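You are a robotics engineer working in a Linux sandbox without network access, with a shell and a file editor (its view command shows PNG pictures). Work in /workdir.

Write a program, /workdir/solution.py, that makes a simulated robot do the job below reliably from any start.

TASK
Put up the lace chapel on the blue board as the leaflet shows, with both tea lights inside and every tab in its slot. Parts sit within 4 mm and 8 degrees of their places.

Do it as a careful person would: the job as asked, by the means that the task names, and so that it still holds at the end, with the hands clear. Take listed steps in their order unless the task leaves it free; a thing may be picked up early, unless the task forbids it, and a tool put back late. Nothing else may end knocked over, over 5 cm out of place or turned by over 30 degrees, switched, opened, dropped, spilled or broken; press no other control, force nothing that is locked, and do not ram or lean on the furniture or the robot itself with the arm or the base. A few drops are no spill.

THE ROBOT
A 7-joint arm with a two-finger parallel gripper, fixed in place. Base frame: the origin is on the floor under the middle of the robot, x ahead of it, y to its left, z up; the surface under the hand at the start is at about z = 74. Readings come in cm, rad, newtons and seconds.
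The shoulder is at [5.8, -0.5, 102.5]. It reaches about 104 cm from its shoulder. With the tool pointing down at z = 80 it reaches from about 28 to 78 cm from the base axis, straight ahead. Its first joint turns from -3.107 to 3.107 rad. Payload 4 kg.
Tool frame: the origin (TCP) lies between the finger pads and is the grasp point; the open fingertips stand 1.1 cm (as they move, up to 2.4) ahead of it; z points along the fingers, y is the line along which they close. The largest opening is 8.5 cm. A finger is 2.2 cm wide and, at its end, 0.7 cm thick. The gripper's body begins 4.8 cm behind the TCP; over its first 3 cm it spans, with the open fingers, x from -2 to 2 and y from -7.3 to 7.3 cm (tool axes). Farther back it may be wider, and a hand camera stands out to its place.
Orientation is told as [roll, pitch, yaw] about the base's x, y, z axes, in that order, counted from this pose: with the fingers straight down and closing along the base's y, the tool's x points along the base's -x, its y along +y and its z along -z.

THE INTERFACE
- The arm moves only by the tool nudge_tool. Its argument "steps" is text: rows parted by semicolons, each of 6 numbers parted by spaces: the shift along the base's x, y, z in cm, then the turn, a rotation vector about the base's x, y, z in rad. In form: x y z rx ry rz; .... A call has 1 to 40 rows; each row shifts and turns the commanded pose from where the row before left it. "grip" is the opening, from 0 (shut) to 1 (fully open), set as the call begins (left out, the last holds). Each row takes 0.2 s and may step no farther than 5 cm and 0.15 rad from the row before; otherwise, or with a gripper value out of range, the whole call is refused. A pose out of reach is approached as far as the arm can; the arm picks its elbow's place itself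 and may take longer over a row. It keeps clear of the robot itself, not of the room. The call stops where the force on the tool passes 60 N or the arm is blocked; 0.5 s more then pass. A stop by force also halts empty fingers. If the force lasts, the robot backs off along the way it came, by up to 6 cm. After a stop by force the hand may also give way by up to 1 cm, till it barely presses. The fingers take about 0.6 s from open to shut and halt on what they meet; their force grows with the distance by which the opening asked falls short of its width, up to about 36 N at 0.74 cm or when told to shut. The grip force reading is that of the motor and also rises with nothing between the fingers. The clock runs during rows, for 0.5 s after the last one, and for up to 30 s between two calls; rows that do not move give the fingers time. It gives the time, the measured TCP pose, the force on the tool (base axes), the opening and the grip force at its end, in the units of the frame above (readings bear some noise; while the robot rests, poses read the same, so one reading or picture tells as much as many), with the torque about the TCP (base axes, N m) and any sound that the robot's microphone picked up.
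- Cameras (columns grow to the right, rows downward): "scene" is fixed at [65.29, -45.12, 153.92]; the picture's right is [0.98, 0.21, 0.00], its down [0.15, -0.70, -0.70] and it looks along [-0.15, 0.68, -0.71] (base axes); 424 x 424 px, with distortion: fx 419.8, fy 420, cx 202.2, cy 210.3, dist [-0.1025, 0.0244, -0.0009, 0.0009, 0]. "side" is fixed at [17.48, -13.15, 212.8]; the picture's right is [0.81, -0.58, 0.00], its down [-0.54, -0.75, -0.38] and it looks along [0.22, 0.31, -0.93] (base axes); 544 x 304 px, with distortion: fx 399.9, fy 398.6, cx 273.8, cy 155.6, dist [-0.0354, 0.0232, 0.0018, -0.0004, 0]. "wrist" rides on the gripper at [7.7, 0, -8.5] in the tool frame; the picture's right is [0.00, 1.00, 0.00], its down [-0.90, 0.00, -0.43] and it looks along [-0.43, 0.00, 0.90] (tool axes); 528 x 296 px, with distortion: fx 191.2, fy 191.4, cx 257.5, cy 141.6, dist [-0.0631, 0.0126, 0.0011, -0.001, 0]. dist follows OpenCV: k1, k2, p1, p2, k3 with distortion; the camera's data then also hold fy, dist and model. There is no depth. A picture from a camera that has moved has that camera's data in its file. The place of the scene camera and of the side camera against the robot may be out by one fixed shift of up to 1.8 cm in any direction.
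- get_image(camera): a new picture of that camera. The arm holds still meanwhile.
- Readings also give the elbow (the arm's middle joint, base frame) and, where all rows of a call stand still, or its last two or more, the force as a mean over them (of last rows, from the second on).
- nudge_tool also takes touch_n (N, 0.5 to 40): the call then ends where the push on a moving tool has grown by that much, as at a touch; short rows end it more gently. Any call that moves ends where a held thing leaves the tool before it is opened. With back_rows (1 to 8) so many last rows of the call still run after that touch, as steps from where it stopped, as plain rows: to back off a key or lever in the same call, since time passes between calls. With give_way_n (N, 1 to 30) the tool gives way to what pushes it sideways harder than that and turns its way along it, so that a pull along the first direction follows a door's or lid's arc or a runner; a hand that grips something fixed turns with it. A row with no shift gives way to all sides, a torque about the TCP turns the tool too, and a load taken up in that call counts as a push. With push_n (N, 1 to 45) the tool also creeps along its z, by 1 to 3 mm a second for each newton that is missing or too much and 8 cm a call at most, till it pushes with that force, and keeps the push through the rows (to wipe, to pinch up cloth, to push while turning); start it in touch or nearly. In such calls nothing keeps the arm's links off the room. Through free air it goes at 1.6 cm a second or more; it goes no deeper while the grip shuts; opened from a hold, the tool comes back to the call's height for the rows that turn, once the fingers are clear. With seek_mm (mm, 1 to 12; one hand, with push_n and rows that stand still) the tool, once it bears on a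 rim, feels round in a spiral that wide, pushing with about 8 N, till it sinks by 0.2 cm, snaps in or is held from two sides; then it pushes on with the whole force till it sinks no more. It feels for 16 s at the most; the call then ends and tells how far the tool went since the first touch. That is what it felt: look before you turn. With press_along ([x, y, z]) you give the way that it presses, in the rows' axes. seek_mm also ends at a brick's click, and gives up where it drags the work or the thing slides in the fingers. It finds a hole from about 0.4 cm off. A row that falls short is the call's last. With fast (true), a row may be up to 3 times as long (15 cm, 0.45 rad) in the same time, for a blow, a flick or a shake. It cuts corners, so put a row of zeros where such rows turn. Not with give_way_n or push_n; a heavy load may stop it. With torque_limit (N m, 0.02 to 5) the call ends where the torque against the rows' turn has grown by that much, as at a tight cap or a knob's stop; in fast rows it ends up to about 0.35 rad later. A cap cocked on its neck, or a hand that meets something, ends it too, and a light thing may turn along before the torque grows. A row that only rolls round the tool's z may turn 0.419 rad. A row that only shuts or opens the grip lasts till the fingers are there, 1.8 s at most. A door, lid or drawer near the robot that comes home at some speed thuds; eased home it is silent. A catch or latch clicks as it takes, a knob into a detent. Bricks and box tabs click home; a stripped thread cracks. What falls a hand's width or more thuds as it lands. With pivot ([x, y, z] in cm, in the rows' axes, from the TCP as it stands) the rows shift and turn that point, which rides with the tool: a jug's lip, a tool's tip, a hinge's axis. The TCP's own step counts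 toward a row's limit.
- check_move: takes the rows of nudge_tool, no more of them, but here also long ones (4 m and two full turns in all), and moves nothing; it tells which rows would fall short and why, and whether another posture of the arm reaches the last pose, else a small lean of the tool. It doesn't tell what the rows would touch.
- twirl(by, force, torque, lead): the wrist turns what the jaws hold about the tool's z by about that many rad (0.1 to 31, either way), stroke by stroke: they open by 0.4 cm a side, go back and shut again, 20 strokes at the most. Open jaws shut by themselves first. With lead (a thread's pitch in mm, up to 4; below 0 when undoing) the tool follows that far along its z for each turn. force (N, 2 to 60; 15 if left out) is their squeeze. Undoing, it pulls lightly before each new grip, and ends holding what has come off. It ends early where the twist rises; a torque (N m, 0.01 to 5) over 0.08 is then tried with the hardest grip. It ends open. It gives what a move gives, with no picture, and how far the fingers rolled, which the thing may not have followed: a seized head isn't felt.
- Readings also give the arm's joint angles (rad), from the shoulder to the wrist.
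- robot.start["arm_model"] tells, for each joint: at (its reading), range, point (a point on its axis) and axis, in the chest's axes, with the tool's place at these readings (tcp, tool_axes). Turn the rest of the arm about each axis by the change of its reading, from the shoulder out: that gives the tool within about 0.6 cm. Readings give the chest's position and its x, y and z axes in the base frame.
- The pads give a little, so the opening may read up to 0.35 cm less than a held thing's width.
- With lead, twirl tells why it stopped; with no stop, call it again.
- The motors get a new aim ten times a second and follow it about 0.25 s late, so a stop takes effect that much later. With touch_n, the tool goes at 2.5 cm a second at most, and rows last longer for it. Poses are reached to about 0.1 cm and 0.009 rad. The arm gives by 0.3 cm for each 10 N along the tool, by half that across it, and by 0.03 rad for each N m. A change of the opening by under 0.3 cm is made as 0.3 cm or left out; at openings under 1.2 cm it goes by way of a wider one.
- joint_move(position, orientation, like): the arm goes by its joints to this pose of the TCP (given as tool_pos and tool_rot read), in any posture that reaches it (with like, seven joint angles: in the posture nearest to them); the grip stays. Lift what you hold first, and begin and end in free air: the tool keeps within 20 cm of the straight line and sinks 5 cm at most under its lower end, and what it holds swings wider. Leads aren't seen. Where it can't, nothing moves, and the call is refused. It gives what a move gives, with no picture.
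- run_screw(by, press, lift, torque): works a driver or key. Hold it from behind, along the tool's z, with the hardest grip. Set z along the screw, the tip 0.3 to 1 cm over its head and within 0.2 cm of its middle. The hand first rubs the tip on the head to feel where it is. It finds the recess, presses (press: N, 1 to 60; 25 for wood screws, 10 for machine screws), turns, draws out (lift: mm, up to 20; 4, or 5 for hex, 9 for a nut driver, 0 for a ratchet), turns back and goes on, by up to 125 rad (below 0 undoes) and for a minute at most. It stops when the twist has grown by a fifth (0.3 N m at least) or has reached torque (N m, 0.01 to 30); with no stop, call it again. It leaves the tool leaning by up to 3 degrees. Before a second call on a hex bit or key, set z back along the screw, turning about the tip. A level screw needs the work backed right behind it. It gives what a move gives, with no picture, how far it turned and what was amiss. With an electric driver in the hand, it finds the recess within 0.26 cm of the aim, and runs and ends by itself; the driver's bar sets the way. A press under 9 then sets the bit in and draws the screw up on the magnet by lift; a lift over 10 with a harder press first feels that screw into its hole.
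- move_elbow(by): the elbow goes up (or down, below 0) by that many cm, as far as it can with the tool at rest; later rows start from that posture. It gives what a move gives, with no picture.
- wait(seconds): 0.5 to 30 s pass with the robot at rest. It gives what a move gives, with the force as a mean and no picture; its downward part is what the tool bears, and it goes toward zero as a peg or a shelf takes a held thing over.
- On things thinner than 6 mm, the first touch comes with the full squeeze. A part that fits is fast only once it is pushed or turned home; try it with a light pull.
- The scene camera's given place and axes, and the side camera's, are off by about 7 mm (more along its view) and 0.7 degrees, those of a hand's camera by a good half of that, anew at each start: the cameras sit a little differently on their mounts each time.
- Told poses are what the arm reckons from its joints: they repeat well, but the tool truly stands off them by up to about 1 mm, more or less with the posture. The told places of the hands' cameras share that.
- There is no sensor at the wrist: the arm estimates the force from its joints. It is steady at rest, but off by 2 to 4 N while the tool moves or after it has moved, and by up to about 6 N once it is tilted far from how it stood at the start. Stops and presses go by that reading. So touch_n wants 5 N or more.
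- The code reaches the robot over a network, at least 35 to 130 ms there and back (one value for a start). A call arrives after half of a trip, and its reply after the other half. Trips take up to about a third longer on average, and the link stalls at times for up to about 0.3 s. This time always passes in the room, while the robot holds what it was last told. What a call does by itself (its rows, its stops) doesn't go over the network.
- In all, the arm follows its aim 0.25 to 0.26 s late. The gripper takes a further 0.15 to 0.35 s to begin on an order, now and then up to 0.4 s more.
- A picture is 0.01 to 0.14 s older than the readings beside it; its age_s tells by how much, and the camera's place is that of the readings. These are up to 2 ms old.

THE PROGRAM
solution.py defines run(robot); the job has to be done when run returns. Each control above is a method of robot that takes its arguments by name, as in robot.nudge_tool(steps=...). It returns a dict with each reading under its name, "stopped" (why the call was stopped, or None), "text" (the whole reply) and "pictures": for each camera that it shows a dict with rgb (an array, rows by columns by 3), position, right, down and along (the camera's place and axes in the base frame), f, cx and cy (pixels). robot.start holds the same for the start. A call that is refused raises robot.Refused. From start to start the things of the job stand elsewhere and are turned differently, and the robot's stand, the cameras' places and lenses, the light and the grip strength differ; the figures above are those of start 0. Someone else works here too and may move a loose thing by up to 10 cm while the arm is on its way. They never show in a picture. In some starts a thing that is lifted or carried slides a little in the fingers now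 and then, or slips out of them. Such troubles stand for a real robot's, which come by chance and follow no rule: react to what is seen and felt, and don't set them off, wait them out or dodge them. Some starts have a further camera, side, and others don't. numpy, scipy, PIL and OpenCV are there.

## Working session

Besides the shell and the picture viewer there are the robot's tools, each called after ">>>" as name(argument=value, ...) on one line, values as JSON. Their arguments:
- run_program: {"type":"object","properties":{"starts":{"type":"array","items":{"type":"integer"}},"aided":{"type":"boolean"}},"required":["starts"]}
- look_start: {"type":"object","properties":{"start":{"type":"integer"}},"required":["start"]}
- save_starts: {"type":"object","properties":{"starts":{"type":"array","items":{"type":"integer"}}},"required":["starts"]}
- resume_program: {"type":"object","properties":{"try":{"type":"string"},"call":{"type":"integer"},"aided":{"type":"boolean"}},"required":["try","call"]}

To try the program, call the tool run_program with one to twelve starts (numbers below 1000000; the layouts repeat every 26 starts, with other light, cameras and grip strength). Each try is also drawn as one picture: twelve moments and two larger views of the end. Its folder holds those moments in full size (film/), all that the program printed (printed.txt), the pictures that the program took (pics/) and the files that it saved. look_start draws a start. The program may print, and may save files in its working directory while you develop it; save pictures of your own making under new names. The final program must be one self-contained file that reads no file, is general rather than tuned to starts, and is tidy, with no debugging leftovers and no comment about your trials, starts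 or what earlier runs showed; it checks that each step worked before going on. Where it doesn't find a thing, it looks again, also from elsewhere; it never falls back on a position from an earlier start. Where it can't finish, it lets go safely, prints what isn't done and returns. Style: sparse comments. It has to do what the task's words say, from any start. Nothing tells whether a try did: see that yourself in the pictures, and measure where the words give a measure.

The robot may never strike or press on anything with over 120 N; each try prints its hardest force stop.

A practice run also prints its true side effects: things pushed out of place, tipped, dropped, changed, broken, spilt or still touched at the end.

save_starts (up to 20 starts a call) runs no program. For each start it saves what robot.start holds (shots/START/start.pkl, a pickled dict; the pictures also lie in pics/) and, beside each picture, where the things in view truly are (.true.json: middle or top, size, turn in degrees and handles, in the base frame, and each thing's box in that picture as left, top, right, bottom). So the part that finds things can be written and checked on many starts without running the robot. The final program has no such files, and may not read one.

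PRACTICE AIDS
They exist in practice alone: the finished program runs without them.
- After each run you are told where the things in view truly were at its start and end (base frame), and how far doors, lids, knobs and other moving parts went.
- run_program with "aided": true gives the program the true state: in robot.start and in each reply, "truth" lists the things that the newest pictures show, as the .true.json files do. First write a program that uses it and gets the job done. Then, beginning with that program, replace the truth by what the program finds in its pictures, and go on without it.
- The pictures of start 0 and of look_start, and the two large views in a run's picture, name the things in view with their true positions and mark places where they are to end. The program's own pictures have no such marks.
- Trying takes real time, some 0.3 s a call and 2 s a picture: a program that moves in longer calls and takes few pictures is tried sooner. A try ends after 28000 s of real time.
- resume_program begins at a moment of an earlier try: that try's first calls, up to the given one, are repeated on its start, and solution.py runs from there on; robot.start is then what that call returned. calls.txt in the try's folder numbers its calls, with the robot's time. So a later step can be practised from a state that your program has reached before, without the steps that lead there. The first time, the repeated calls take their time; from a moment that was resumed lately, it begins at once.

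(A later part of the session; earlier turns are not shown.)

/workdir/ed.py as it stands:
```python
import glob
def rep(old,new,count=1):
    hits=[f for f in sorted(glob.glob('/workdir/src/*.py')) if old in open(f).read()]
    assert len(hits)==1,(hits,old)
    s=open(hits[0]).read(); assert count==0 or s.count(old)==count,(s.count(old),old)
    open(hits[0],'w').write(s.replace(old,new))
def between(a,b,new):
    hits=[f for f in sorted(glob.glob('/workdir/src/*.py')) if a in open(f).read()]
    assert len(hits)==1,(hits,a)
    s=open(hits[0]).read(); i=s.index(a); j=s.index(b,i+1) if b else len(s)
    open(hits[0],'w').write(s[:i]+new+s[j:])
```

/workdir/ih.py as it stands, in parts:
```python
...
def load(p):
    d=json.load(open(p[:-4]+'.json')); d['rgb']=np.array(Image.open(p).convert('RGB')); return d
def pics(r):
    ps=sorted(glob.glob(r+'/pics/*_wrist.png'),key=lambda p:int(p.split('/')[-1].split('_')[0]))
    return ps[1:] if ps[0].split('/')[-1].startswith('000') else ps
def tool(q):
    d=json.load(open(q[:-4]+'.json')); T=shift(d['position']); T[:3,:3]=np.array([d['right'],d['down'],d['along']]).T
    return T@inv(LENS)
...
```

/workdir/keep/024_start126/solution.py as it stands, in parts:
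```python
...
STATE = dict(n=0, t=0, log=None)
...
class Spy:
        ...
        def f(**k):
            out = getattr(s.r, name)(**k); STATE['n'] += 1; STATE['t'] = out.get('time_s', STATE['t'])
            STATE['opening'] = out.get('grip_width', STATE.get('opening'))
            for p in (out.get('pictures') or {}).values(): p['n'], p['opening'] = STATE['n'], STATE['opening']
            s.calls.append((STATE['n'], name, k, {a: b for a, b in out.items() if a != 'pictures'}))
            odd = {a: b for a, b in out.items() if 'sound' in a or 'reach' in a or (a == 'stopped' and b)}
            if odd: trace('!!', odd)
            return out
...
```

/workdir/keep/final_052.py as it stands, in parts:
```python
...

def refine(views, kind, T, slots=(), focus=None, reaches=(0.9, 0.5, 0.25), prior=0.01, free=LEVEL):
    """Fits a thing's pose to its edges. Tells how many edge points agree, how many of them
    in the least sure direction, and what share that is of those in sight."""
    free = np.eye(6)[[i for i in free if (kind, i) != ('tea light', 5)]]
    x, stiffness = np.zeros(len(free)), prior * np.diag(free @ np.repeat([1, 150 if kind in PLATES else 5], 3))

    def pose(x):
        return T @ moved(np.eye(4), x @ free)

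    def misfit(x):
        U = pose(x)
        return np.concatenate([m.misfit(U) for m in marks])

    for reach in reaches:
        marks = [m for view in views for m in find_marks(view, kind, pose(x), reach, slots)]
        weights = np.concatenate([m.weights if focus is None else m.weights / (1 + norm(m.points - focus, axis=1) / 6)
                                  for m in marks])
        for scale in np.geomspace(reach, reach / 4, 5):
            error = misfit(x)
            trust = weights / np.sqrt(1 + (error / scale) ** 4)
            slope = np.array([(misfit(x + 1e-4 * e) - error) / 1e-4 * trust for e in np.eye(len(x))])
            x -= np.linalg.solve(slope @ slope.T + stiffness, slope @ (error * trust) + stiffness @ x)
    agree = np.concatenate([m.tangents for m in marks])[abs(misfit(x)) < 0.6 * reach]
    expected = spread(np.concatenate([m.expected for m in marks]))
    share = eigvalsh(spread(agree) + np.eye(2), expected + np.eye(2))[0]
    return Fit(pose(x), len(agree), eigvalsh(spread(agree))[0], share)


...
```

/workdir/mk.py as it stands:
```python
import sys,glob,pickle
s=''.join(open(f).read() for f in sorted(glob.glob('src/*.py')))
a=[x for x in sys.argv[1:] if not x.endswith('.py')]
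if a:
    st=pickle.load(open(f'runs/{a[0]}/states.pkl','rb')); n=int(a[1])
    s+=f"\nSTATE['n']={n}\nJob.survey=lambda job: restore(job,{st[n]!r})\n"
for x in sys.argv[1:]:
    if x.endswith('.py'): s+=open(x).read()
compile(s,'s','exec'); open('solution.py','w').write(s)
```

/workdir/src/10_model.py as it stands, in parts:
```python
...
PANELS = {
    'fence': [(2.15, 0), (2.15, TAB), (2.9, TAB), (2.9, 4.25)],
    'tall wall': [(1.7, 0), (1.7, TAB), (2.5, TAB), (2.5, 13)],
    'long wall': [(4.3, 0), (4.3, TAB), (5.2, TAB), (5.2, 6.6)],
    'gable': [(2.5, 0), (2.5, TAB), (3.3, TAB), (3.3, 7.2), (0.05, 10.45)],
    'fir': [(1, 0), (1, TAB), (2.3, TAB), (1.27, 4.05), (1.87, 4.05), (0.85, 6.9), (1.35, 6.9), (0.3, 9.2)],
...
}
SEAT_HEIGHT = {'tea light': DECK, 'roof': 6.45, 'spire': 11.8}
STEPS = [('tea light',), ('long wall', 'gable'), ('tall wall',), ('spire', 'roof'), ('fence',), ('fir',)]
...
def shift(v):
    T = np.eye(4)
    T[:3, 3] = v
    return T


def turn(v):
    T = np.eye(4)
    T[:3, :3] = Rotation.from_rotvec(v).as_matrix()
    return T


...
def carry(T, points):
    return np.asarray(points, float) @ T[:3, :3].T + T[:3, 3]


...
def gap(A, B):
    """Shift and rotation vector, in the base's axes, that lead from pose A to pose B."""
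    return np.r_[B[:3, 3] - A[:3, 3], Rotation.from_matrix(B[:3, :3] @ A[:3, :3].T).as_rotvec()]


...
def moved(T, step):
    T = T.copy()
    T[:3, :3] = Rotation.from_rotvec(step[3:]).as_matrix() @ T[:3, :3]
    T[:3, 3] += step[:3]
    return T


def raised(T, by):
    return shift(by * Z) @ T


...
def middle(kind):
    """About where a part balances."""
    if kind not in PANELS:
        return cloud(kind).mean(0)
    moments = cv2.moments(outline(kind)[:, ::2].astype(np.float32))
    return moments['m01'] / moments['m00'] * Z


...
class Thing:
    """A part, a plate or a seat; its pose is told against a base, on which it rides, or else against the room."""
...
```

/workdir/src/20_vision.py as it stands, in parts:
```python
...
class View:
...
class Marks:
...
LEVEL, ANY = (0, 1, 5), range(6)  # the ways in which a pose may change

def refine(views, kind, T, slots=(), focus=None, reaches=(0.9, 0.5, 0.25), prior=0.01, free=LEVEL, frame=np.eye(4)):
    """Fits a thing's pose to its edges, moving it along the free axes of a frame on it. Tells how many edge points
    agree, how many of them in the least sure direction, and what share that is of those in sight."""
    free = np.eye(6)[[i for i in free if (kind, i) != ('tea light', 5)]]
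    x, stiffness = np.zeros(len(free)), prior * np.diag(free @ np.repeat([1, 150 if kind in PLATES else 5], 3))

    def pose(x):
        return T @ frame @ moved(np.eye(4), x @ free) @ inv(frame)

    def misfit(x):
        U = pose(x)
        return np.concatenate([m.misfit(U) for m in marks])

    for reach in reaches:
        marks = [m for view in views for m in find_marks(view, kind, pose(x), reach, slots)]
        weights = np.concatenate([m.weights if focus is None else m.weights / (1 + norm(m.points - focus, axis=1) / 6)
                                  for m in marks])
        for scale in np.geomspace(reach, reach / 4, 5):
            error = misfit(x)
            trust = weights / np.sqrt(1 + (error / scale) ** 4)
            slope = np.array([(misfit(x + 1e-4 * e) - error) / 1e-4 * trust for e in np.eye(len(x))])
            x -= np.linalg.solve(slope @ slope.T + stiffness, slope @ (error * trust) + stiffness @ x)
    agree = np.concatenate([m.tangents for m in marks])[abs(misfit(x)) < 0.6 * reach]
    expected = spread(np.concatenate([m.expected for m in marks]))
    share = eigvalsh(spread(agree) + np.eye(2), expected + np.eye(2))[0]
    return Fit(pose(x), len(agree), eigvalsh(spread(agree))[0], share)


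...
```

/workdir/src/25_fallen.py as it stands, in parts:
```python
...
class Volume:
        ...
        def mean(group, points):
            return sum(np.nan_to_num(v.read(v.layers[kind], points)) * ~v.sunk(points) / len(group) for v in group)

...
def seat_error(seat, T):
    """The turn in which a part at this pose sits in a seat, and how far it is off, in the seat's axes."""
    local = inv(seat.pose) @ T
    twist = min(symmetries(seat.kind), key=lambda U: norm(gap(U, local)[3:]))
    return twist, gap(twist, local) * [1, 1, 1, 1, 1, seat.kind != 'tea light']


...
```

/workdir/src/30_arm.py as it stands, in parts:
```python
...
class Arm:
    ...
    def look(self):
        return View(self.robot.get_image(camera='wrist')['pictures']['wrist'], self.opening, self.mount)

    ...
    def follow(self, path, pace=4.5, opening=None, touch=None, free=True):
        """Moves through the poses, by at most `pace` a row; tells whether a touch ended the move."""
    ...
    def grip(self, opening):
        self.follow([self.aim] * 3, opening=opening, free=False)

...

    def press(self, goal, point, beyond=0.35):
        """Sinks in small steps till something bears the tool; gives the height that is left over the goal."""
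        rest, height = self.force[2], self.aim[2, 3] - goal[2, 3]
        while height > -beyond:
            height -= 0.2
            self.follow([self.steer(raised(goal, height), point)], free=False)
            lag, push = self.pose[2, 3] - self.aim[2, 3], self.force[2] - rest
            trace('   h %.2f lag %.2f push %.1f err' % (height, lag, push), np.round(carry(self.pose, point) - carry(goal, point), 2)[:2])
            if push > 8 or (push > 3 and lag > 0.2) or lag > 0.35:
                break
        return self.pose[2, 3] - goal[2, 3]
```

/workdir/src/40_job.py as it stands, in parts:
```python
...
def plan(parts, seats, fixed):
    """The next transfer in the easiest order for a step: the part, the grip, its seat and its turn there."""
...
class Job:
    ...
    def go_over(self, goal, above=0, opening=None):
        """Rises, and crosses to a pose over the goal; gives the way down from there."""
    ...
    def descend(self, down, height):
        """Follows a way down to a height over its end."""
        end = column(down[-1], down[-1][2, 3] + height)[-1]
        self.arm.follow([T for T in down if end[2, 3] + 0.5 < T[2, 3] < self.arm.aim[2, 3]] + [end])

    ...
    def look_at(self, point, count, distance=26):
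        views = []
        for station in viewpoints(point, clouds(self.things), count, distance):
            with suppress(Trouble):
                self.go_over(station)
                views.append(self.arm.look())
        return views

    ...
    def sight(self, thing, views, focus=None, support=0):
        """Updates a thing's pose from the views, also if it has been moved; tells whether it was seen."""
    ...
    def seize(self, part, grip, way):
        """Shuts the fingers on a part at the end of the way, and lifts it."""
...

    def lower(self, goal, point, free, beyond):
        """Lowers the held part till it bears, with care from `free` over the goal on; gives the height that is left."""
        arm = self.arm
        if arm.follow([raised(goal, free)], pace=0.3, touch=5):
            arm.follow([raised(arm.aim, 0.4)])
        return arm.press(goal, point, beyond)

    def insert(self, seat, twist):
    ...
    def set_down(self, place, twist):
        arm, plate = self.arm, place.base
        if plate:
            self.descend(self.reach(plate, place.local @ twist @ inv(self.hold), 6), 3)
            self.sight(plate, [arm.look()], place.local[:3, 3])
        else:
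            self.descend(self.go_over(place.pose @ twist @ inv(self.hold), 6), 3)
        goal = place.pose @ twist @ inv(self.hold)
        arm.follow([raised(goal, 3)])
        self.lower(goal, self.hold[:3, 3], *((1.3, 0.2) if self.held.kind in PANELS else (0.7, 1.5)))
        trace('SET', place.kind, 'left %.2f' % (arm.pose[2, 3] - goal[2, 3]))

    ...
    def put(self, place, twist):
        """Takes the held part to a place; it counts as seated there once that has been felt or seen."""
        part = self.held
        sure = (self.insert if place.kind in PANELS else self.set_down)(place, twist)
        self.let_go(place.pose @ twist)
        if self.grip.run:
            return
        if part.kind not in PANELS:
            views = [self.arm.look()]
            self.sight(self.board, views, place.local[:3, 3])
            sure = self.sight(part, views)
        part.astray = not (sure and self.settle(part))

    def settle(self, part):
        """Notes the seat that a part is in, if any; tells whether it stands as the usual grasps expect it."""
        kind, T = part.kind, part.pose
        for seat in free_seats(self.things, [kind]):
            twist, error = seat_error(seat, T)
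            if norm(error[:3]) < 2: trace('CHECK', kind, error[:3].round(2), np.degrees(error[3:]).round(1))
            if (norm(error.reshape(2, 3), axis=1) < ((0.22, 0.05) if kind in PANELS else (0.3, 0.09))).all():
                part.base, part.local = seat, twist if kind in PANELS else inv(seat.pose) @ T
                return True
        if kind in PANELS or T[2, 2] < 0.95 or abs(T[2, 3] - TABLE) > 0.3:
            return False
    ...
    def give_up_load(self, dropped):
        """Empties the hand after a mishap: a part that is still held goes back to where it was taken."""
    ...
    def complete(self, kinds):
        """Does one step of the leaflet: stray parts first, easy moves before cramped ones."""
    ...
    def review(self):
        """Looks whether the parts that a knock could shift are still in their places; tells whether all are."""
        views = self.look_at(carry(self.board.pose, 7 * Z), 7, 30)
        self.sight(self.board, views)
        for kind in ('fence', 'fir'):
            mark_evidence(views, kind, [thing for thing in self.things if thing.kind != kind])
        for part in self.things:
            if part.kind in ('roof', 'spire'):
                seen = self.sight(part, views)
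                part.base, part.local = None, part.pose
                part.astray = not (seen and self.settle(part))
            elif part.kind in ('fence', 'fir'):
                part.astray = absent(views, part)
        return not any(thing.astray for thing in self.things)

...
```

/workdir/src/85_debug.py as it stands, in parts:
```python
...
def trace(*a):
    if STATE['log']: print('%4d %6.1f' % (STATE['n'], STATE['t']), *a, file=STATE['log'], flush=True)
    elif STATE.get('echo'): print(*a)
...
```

View /workdir/v/a.png

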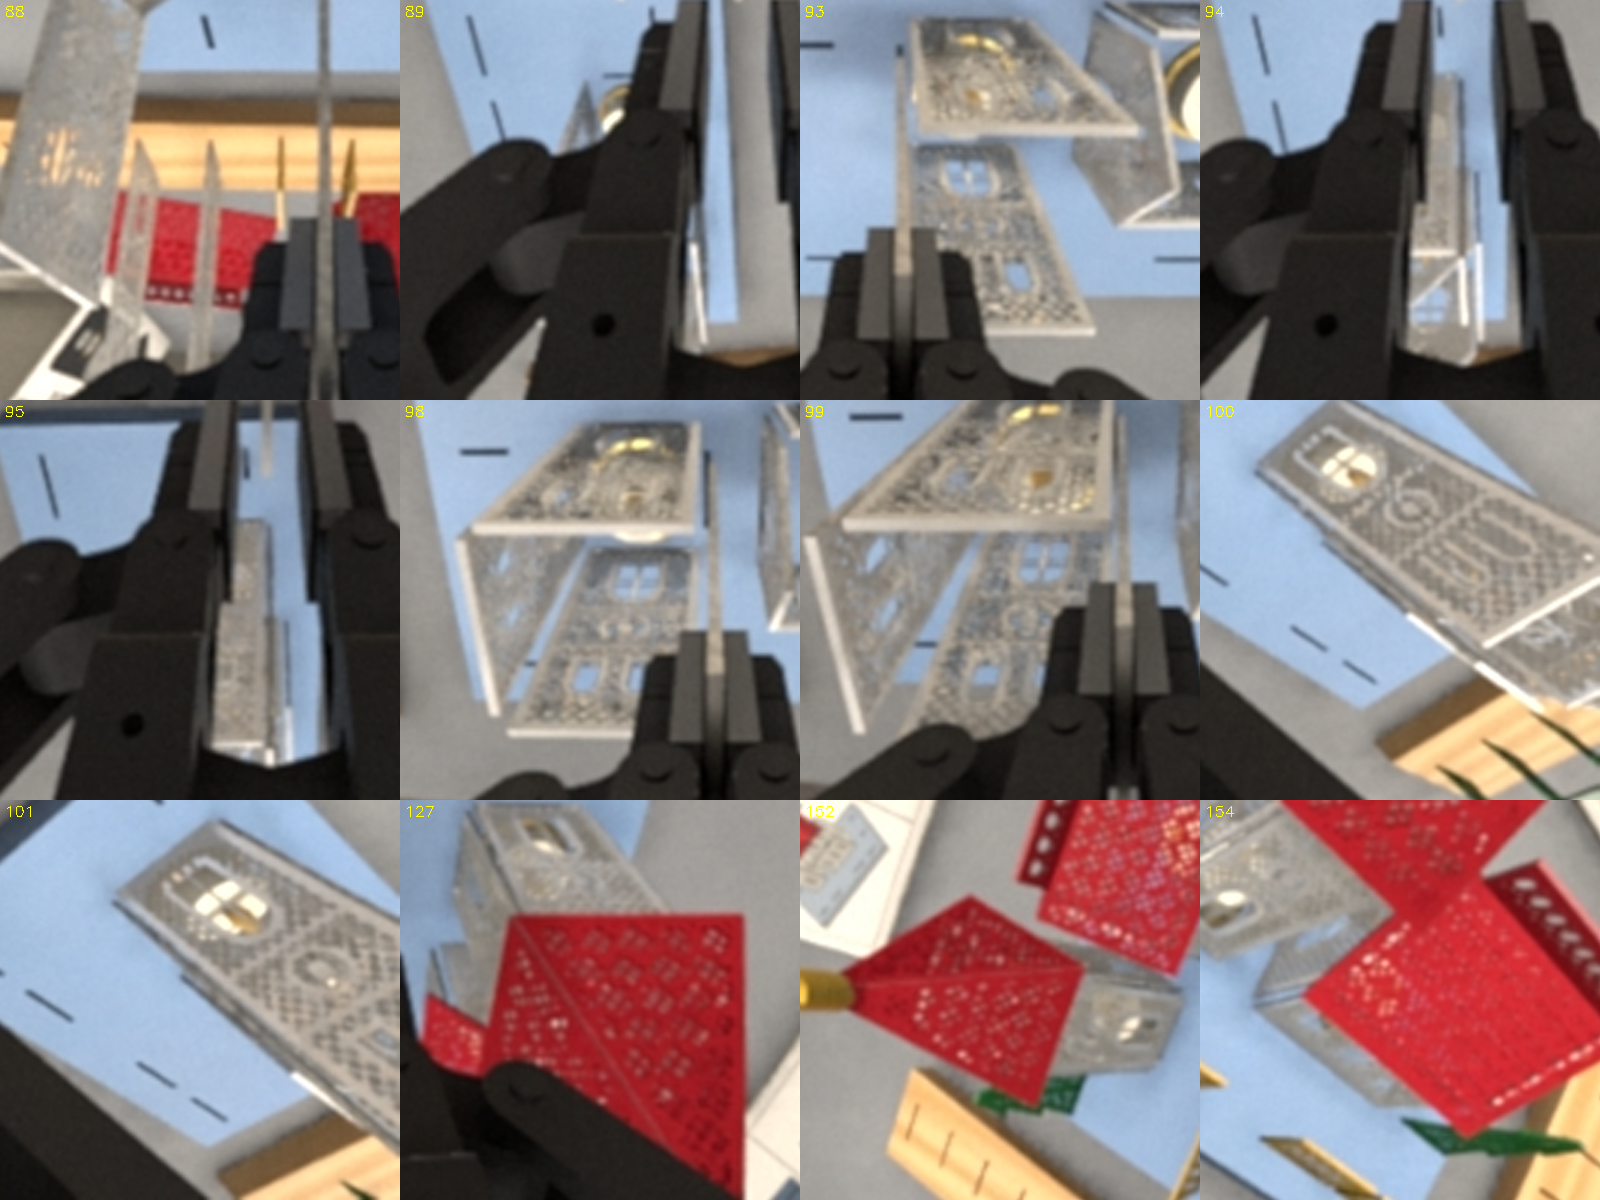

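```bash
cd /workdir && cat > q590d.py <<'E'
from ih import *
np.set_printoptions(suppress=True,linewidth=160)
D=pickle.load(open('ih.pkl','rb'))
M=np.array([gap(np.eye(4),o['mount']) for o in D.values()]); print('mount mean',M.mean(0).round(3),'sd',M.std(0).round(3))
r='runs/052_start590'; o=D[r]; ps=pics(r); print(gap(np.eye(4),o['mount']).round(3),o['board'][:2,3].round(2),np.degrees(np.arctan2(o['board'][1,0],o['board'][0,0])))
print({k:v for k,v in json.load(open(ps[0][:-4]+'.json')).items() if k not in('position','right','down','along')})
L=[l.split() for l in open(r+'/calls.txt')]; I=[k for k,l in enumerate(L) if l[3]=='get_image']
B=Thing('board',o['board']); slots=[s for s in B.seats if s.kind in PANELS]; T=B.pose
for i in range(6,150):
    H=inv(B.pose)@tool(ps[i])
    if abs(H[0,3])>16 or abs(H[1,3])>8.5: continue
    v=View(load(ps[i]),1.3,o['mount']); f=refine([v],'board',T,slots,prior=.1,free=(0,1,2,5))
    e=gap(np.eye(4),inv(B.pose)@f.pose)
    print(i,I[i+1]-I[i],H[:3,3].round(1),H[:3,0].round(1),e[:3].round(2),round(np.degrees(e[5]),1),f.count,round(f.share,2))
E
python3 q590d.py
```

```text
mount mean [ 0.175 -0.016 -0.054 -0.002  0.001  0.   ] sd [0.275 0.23  0.508 0.004 0.004 0.005]
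[-0.003  0.074  0.126 -0.004  0.001 -0.007] [52.69 30.12] -39.45366418493063
{'f': 191.2, 'cx': 257.5, 'cy': 141.6, 'fy': 191.4, 'dist': [-0.0631, 0.0126, 0.0011, -0.001, 0], 'model': 'radial', 'age_s': 0.102}
6 2 [ 0.3  0.3 23.9] [ 0.3  1.  -0. ] [ 0.01 -0.01 -0.03] -0.0 245 0.9
7 2 [ 0.3  0.3 10.9] [ 0.7 -0.7 -0. ] [-0.02  0.   -0.  ] 0.1 163 0.97
8 2 [ 0.3  0.4 11. ] [1.  0.3 0. ] [ 0.01 -0.01 -0.01] -0.1 136 0.96
9 2 [ 7.3  0.3 16. ] [0.8 0.6 0. ] [0.01 0.   0.01] -0.0 180 0.88
10 2 [ 0.3  0.3 10.9] [0.3 1.  0. ] [-0.01  0.02  0.03] -0.1 203 0.89
11 2 [-6.8  0.4 16.1] [-0.3  1.  -0. ] [-0.04 -0.01 -0.02] -0.0 226 0.91
12 3 [ 0.3  0.3 11. ] [-0.6  0.8  0. ] [0.04 0.02 0.04] 0.1 166 0.87
13 2 [ 0.2  0.3 11. ] [-1.  -0.2 -0. ] [-0.   -0.01  0.02] 0.0 124 0.71
17 2 [-3.1 -6.8 17.9] [-0.1  0.9  0.3] [-0.03  0.05  0.09] 0.0 241 0.91
19 3 [ 7.6  6.1 17.9] [0.6 0.7 0.3] [ 0.08 -0.06  0.06] -0.1 93 0.98
24 2 [-6.9  2.6  8.7] [0.4 0.9 0.1] [-0.03  0.05  0.03] 0.0 188 0.93
25 11 [-6.9  2.7  7.6] [0.4 0.9 0.1] [-0.01  0.07  0.01] 0.0 164 0.92
26 2 [-6.9  2.6 10.7] [0.4 0.9 0.1] [0.01 0.05 0.03] 0.0 196 0.88
29 2 [3.8 2.6 8.7] [0.4 0.9 0.1] [ 0.02 -0.08 -0.01] -0.0 160 0.85
30 11 [3.9 2.6 7.8] [0.4 0.9 0.1] [ 0.   -0.01  0.04] 0.0 156 0.86
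31 3 [ 3.9  2.6 10.7] [0.4 0.9 0.1] [-0.   -0.04  0.01] 0.0 158 0.8
35 2 [ 9.3  2.5 18. ] [ 0.  -0.8 -0.6] [ 0.06 -0.02 -0.04] 0.3 120 0.87
36 18 [ 9.4  2.4 14.2] [ 0.  -0.8 -0.6] [ 0.06 -0.1  -0.03] 0.1 147 0.88
40 2 [-1.5  2.4 23.9] [-0.   0.9  0.4] [0.1  0.12 0.02] 0.3 141 0.68
41 8 [-1.6  2.7 14.5] [-0.   0.9  0.4] [0.1  0.01 0.05] -0.0 121 0.67
42 28 [-1.6  2.4 12. ] [0.  0.9 0.4] [ 0.04 -0.01  0.04] -0.0 117 0.61
46 2 [ 3.7  6.4 20. ] [ 1.  -0.   0.3] [ 0.06 -0.04 -0.  ] 0.1 135 0.81
47 17 [ 3.7  6.4 12.2] [1.  0.  0.3] [ 0.05 -0.06  0.06] 0.1 121 0.78
51 2 [ 1.  -0.9 22. ] [1. 0. 0.] [-0.02  0.02 -0.02] 0.1 97 0.23
52 9 [ 1.  -0.8 10.8] [1. 0. 0.] [-0.01 -0.06 -0.03] 0.2 53 0.23
53 26 [ 0.9 -0.8  9.7] [ 1.  0. -0.] [-0.02 -0.08 -0.07] 0.1 49 0.27
57 2 [-6.7  5.6 20.4] [ 1.  0. -0.] [0.04 0.06 0.03] 0.1 111 0.52
58 17 [-6.8  5.7 17.3] [ 1. -0. -0.] [-0.01  0.07  0.04] 0.0 102 0.49
62 2 [-6.5  0.1 30. ] [ 0.9  0.  -0.5] [-0.07  0.17  0.05] -0.1 26 0.31
63 2 [-1.   0.1 20.8] [ 0.9  0.  -0.5] [-0.02  0.07  0.02] 0.0 22 0.1
64 2 [ 8.3  0.7 19.3] [ 0.9  0.1 -0.5] [ 0.02  0.08 -0.04] -0.1 50 0.07
65 2 [ 8.9 -8.3 21.1] [ 0.9  0.1 -0.5] [-0.17  0.03  0.02] 0.0 50 0.16
66 2 [12.6 -4.5 29.4] [0.5 0.9 0. ] [-0.05 -0.04 -0.  ] -0.1 146 0.41
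67 2 [-6.6  0.  28. ] [ 0.9  0.  -0.5] [0.04 0.22 0.01] -0.1 39 0.29
69 9 [-6.6  0.1 16.9] [ 0.9 -0.  -0.5] [ 0.03  0.16 -0.02] -0.0 33 0.26
70 47 [-6.7  0.2 17.2] [ 0.9 -0.  -0.5] [-0.02  0.18  0.01] 0.1 33 0.23
71 41 [-6.9  0.1 17. ] [ 0.9 -0.  -0.5] [-0.    0.14 -0.04] -0.1 34 0.28
72 53 [-7.2  0.1 17.2] [ 0.9 -0.  -0.5] [-0.01  0.16 -0.03] 0.0 36 0.3
73 49 [-6.5  0.4 15.9] [ 0.9  0.  -0.5] [ 0.04  0.46 -0.  ] -1.0 27 0.23
74 34 [-6.6  0.  15.6] [ 0.9  0.  -0.5] [-0.02  0.56  0.03] -1.4 27 0.2
79 2 [-14.   -0.   17.9] [0.7 0.7 0.2] [0.03 0.54 0.08] -1.4 111 0.62
86 2 [-6.5  0.1 30. ] [ 0.8 -0.  -0.6] [0.01 0.02 0.  ] -0.7 24 0.07
87 8 [-6.4  0.9 16.8] [ 0.8 -0.  -0.6] [ 0.03  0.59 -0.03] -1.4 68 0.59
88 49 [-6.4  0.7 14.5] [ 0.8 -0.  -0.6] [ 0.02  0.58 -0.03] -1.4 67 0.55
92 2 [-9.5  3.7 30.3] [ 0.  1. -0.] [ 0.02  0.56 -0.04] -1.3 171 0.56
93 15 [-9.6  3.6 17.2] [ 0.  1. -0.] [-0.02  0.53  0.06] -1.4 127 0.45
97 2 [-3.9  3.4 30.3] [0. 1. 0.] [0.16 0.45 0.05] -1.6 182 0.6
98 8 [-3.8  3.4 17.2] [0. 1. 0.] [0.   0.48 0.03] -1.3 131 0.5
99 29 [-3.9  3.3 14.8] [0. 1. 0.] [0.02 0.5  0.02] -1.3 113 0.32
103 2 [-6.8  3.5 29.1] [0.2 1.  0. ] [0.1  0.57 0.11] -1.3 130 0.4
104 11 [-6.6  3.5 24.1] [0.2 1.  0. ] [0.   0.51 0.04] -1.2 137 0.54
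105 3 [-6.6  3.4 27. ] [0.2 1.  0. ] [-0.    0.53  0.01] -1.3 154 0.57
109 2 [ 4.   3.3 36.1] [ 1.  -0.   0.1] [ 0.03  0.34 -0.03] -0.5 52 0.17
110 11 [ 3.9  3.3 17. ] [ 1.  -0.   0.1] [ 0.01  0.44 -0.04] -1.3 107 0.61
111 3 [ 3.9  3.2 20.1] [ 1.  -0.   0.1] [ 0.06  0.49 -0.02] -1.2 110 0.56
115 2 [-3.5 -5.5 20.1] [ 0.9 -0.  -0.4] [-0.13 -0.3   0.06] -0.4 18 0.03
116 9 [-3.6 -5.5 10. ] [ 0.9 -0.  -0.4] [-0.04  0.5  -0.01] -1.3 32 0.13
117 48 [-3.7 -5.5  7.4] [ 0.9 -0.  -0.4] [-0.02  0.52  0.02] -1.4 26 0.11
121 2 [11.9 -5.9 31.9] [ 1. -0. -0.] [-0.01  0.37 -0.01] -1.1 73 0.32
122 5 [11.8 -6.   9.7] [ 1. -0. -0.] [-0.03  0.38  0.07] -1.1 62 0.54
123 27 [11.8 -6.1  8.1] [ 1. -0.  0.] [-0.03  0.27 -0.01] -0.9 56 0.48
127 2 [-12.2  -5.5  18. ] [-1.   0.  -0.1] [0.04 0.56 0.  ] -0.7 75 0.42
128 17 [-12.3  -5.5  10. ] [-1.   0.  -0.1] [-0.09  0.46  0.06] -1.2 59 0.5
132 2 [ 5.4 -5.8 32. ] [ 1. -0.  0.] [-0.02  0.39 -0.02] -1.1 81 0.31
133 8 [ 5.4 -5.9  9.8] [ 1. -0.  0.] [-0.06  0.35  0.08] -0.8 67 0.44
134 27 [ 5.3 -5.9  7.3] [ 1. -0.  0.] [-0.08  0.39  0.03] -1.1 54 0.31
138 2 [-14.5   5.2  33.9] [-1.   0.  -0.1] [ 0.08  0.43 -0.  ] -1.2 96 0.38
139 18 [-14.3   5.2  13.4] [-1.   0.  -0.1] [-0.02  0.46  0.03] -1.3 43 0.32
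143 2 [13.5  5.7 24. ] [ 1. -0. -0.] [ 0.01  0.35 -0.01] -0.9 82 0.52
144 15 [13.5  5.7 13.5] [ 1. -0. -0.] [0.06 0.28 0.08] -0.5 45 0.28
148 2 [13.4 -0.4 22. ] [ 1.  -0.   0.1] [-0.03  0.3  -0.01] -0.6 62 0.44
149 17 [13.3 -0.3 13.5] [ 1.  -0.   0.1] [0.   0.27 0.05] -0.6 58 0.56
```

```bash
cd /workdir && python3 - <<'E'
from ed import *
rep('''def refine(views, kind, T, slots=(), focus=None, reaches=(0.9, 0.5, 0.25), prior=0.01, free=LEVEL, frame=np.eye(4)):
    """Fits a thing's pose to its edges, moving it along the free axes of a frame on it. Tells how many edge points
    agree, how many of them in the least sure direction, and what share that is of those in sight."""''',
'''def refine(views, kind, T, slots=(), focus=None, reaches=(0.9, 0.5, 0.25), prior=0.01, free=LEVEL):
    """Fits a thing's pose to its edges. Tells how many edge points agree, how many of them
    in the least sure direction, and what share that is of those in sight."""''')
rep("        return T @ frame @ moved(np.eye(4), x @ free) @ inv(frame)\n","        return T @ moved(np.eye(4), x @ free)\n")
rep("'spire': 11.8}","'spire': 11.9}")
rep("    def press(self, goal, point, beyond=0.35):","    def press(self, goal, point, beyond=0.35, give=0.35):")
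rep("or lag > 0.35:","or lag > give:")
rep("    def lower(self, goal, point, free, beyond):","    def lower(self, goal, point, free, beyond, give=0.35):")
rep("        return arm.press(goal, point, beyond)\n","        return arm.press(goal, point, beyond, give)\n")
rep("        self.lower(goal, self.hold[:3, 3], *((1.3, 0.2) if self.held.kind in PANELS else (0.7, 1.5)))\n",
"""        if place.kind == 'spire':
            # Pressure on the spire would wedge the tower's walls inward.
            self.lower(goal, self.hold[:3, 3], 0.8, 0.7 if self.grip.run else -0.1, give=0.12)
        else:
            self.lower(goal, self.hold[:3, 3], *((1.3, 0.2) if self.held.kind in PANELS else (0.7, 1.5)))
""")
rep("""            views = [self.arm.look()]
            self.sight(self.board, views, place.local[:3, 3])
            sure = self.sight(part, views)
        part.astray = not (sure and self.settle(part))
""","""            views = [self.arm.look()]
            if part.kind != 'tea light':
                views += self.look_at(carry(part.pose, middle(part.kind)), 5)
            self.sight(self.board, views, place.local[:3, 3])
            sure = self.gauge(part, views)
        part.astray = not (sure and self.settle(part))

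    def gauge(self, part, views):
        \"\"\"Measures a loose part's pose, for roof and spire also the tilt; tells whether the part was seen.\"\"\"
        part.base, part.local = None, part.pose
        seen = self.sight(part, views)
        if seen and part.kind != 'tea light':
            part.local = refine(views, part.kind, part.pose, prior=0.1, free=ANY).pose
        return seen
""")
rep("""                seen = self.sight(part, views)
                part.base, part.local = None, part.pose
                part.astray = not (seen and self.settle(part))
""","""                part.astray = not (self.gauge(part, views) and self.settle(part))
""")
E
cat src/85_debug.py src/90_wrap.py; grep -n "class Thing" -A32 src/10_model.py
```

```text
def xyt(T): return np.r_[T[:2, 3], np.degrees(np.arctan2(T[1, 0], T[0, 0]))].round(2)
STATE = dict(n=0, t=0, log=None)
np.set_printoptions(suppress=True, linewidth=200)
def trace(*a):
    if STATE['log']: print('%4d %6.1f' % (STATE['n'], STATE['t']), *a, file=STATE['log'], flush=True)
    elif STATE.get('echo'): print(*a)
def snap(arm, tag):
    arm.robot.get_image(camera='scene' if tag == 'scene' else 'wrist'); trace('snap', tag)
def hook(job): pass
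def keep(job, part, views, centre, hints):
    import pickle, os
    if not STATE['log']: return
    save(job)
    STATE['saved'][STATE['n']]['case'] = dict(part=job.things.index(part), centre=centre, hints=hints, views=[v.lens['n'] for v in views])
    STATE.setdefault('cases', {})[STATE['n']] = STATE['saved'][STATE['n']]
    pickle.dump(STATE['cases'], open('cases.pkl', 'wb'))
    for v in views:
        name = 'view%d.pkl' % v.lens['n']
        if not os.path.exists(name) and len(STATE['cases']) < 25:
            pickle.dump({**v.lens, 'rgb': cv2.imencode('.webp', np.asarray(v.lens['rgb'], np.uint8), [cv2.IMWRITE_WEBP_QUALITY, 101])[1]}, open(name, 'wb'))
def save(job):
    import pickle
    if not STATE['log']: return
    th = job.things
    rec = [(t.kind, t.local.tolist(), t.base and (th.index(t.root), t.root.seats.index(t.base))) for t in th]
    STATE.setdefault('saved', {})[STATE['n']] = dict(things=rec, mount=job.arm.mount.tolist(), aim=job.arm.aim.tolist(), area=job.area.tolist(), astray=[t.astray for t in th])
    pickle.dump(STATE['saved'], open('states.pkl', 'wb'))
def restore(job, d):
    job.things = th = [Thing(k, np.array(l)) for k, l, b in d['things']]
    for t, (k, l, b) in zip(th, d['things']):
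        if b: t.base = th[b[0]].seats[b[1]]
        if k == 'board': job.board = t
    job.mark_area()
    for t, a in zip(th, d.get('astray', [])): t.astray = a
    job.arm.mount, job.arm.aim = np.array(d['mount']), np.array(d['aim'])
class Spy:
    def __init__(s, r): s.r = r; s.start = r.start; s.Refused = r.Refused; s.calls = []
    def __getattr__(s, name):
        def f(**k):
            out = getattr(s.r, name)(**k); STATE['n'] += 1; STATE['t'] = out.get('time_s', STATE['t'])
            STATE['opening'] = out.get('grip_width', STATE.get('opening'))
            for p in (out.get('pictures') or {}).values(): p['n'], p['opening'] = STATE['n'], STATE['opening']
            s.calls.append((STATE['n'], name, k, {a: b for a, b in out.items() if a != 'pictures'}))
            odd = {a: b for a, b in out.items() if 'sound' in a or 'reach' in a or (a == 'stopped' and b)}
            if odd: trace('!!', odd)
            return out
        return f
_run = run
def run(robot):
    import pickle
    STATE['log'] = open('log.txt', 'w'); spy = Spy(robot)
    try: _run(spy)
    finally: pickle.dump(spy.calls, open('calls.pkl', 'wb'))
209:class Thing:
210-    """A part, a plate or a seat; its pose is told against a base, on which it rides, or else against the room."""
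211-
212-    def __init__(self, kind, local, base=None):
213-        self.kind, self.local, self.base = kind, local, base
214-        self.astray = False  # touched, and not yet known to stand properly
215-        self.seats = [Thing(k, flat(x, y, quarters * PI / 2, SEAT_HEIGHT.get(k, DECK - TAB)), self)
216-                      for k, x, y, quarters in SEATS.get(kind, [])]
217-
218-    @property
219-    def pose(self):
220-        return self.base.pose @ self.local if self.base else self.local
221-
222-    @property
223-    def bodies(self):
224-        return [carry(self.pose, piece) for piece in pieces(self.kind)]
225-
226-    @property
227-    def root(self):
228-        return self.base.root if self.base else self
229-
230-
231-def outside(body, points):
232-    """How far points lie outside a convex body; below 0 within it."""
233-    planes = ConvexHull(body, qhull_options='QJ').equations
234-    return (points @ planes[:, :-1].T + planes[:, -1]).max(-1)
235-
236-
237-def clouds(things):
238-    return np.concatenate([np.zeros((0, 3))] + [carry(thing.pose, cloud(thing.kind)) for thing in things])
239-
240-
241-# ---------------------------------------------------------------- the hand and the arm
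```

```bash
cd /workdir && cat > x/spire.py <<'E'

_look=Arm.look
def _truth(job,tag):
    last={}
    for n,name,k,out in job.arm.robot.calls[-14:]:
        for t in out.get('truth') or []:
            if name=='get_image' and 'spire' in t['name']: last=t
    sp=[t for t in job.things if t.kind=='spire'][0]; seat=[s for s in job.board.seats if s.kind=='spire'][0]
    e=seat_error(seat,sp.pose)[1]
    trace('RESULT',tag,'astray',sp.astray,'seen',e[:3].round(2),round(np.degrees(norm(e[3:5])),1),'true',last and ((np.array(last['centre'])-seat.pose[:3,3]).round(2),last['tilt'],last['foot_top_z']))
_low=Job.lower; MODE={'m':'new'}
def _lower(job,goal,point,free,beyond,give=.35):
    if job.held and job.held.kind=='spire':
        m=MODE['m']; MODE['m']='new'
        if m=='old': return _low(job,raised(goal,-.1),point,.7,1.5)
        if m=='hard':
            _low(job,goal,point,.7,1.5); job.arm.follow([raised(job.arm.aim,-.35)],free=False); return 0
        if m=='tilt':
            h=_low(job,goal,point,free,beyond,give); c=(goal@job.hold)[:3,3]+.5*Z; r=np.random.default_rng(STATE['n'])
            a=r.uniform(0,6.28); job.arm.follow([shift(c+.1*Z)@turn(r.uniform(.1,.3)*np.array([np.cos(a),np.sin(a),0]))@shift(-c)@job.arm.aim],pace=.5,free=False); return h
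    return _low(job,goal,point,free,beyond,give)
Job.lower=_lower
def _build(job):
    job.complete(('tall wall',))
    part=[t for t in job.things if t.kind=='spire'][0]; seat=[s for s in job.board.seats if s.kind=='spire'][0]
    job.complete(('spire',)); _truth(job,'first')
    for m in ['new','old','new','old','tilt','new','old','new','old','tilt','new','hard','new']:
        part.base,part.local=None,part.pose
        _,grip,_,twist=plan([part],[seat],[t for t in job.things if t is not part])
        goal=part.pose@grip.pose
        try:
            job.descend(job.go_over(goal,6,grip.opening),4); job.seize(part,grip,[raised(goal,4),goal]); MODE['m']=m
            job.put(seat,twist); _truth(job,m)
        except Trouble as e:
            trace('TROUBLE',e); MODE['m']='new'
            if job.held: job.give_up_load(isinstance(e,Dropped))
        if part.astray: job.complete(('spire',)); _truth(job,'  mended')
Job.build=_build
E
python3 mk.py x/spire.py
```

```text
(no output)
```

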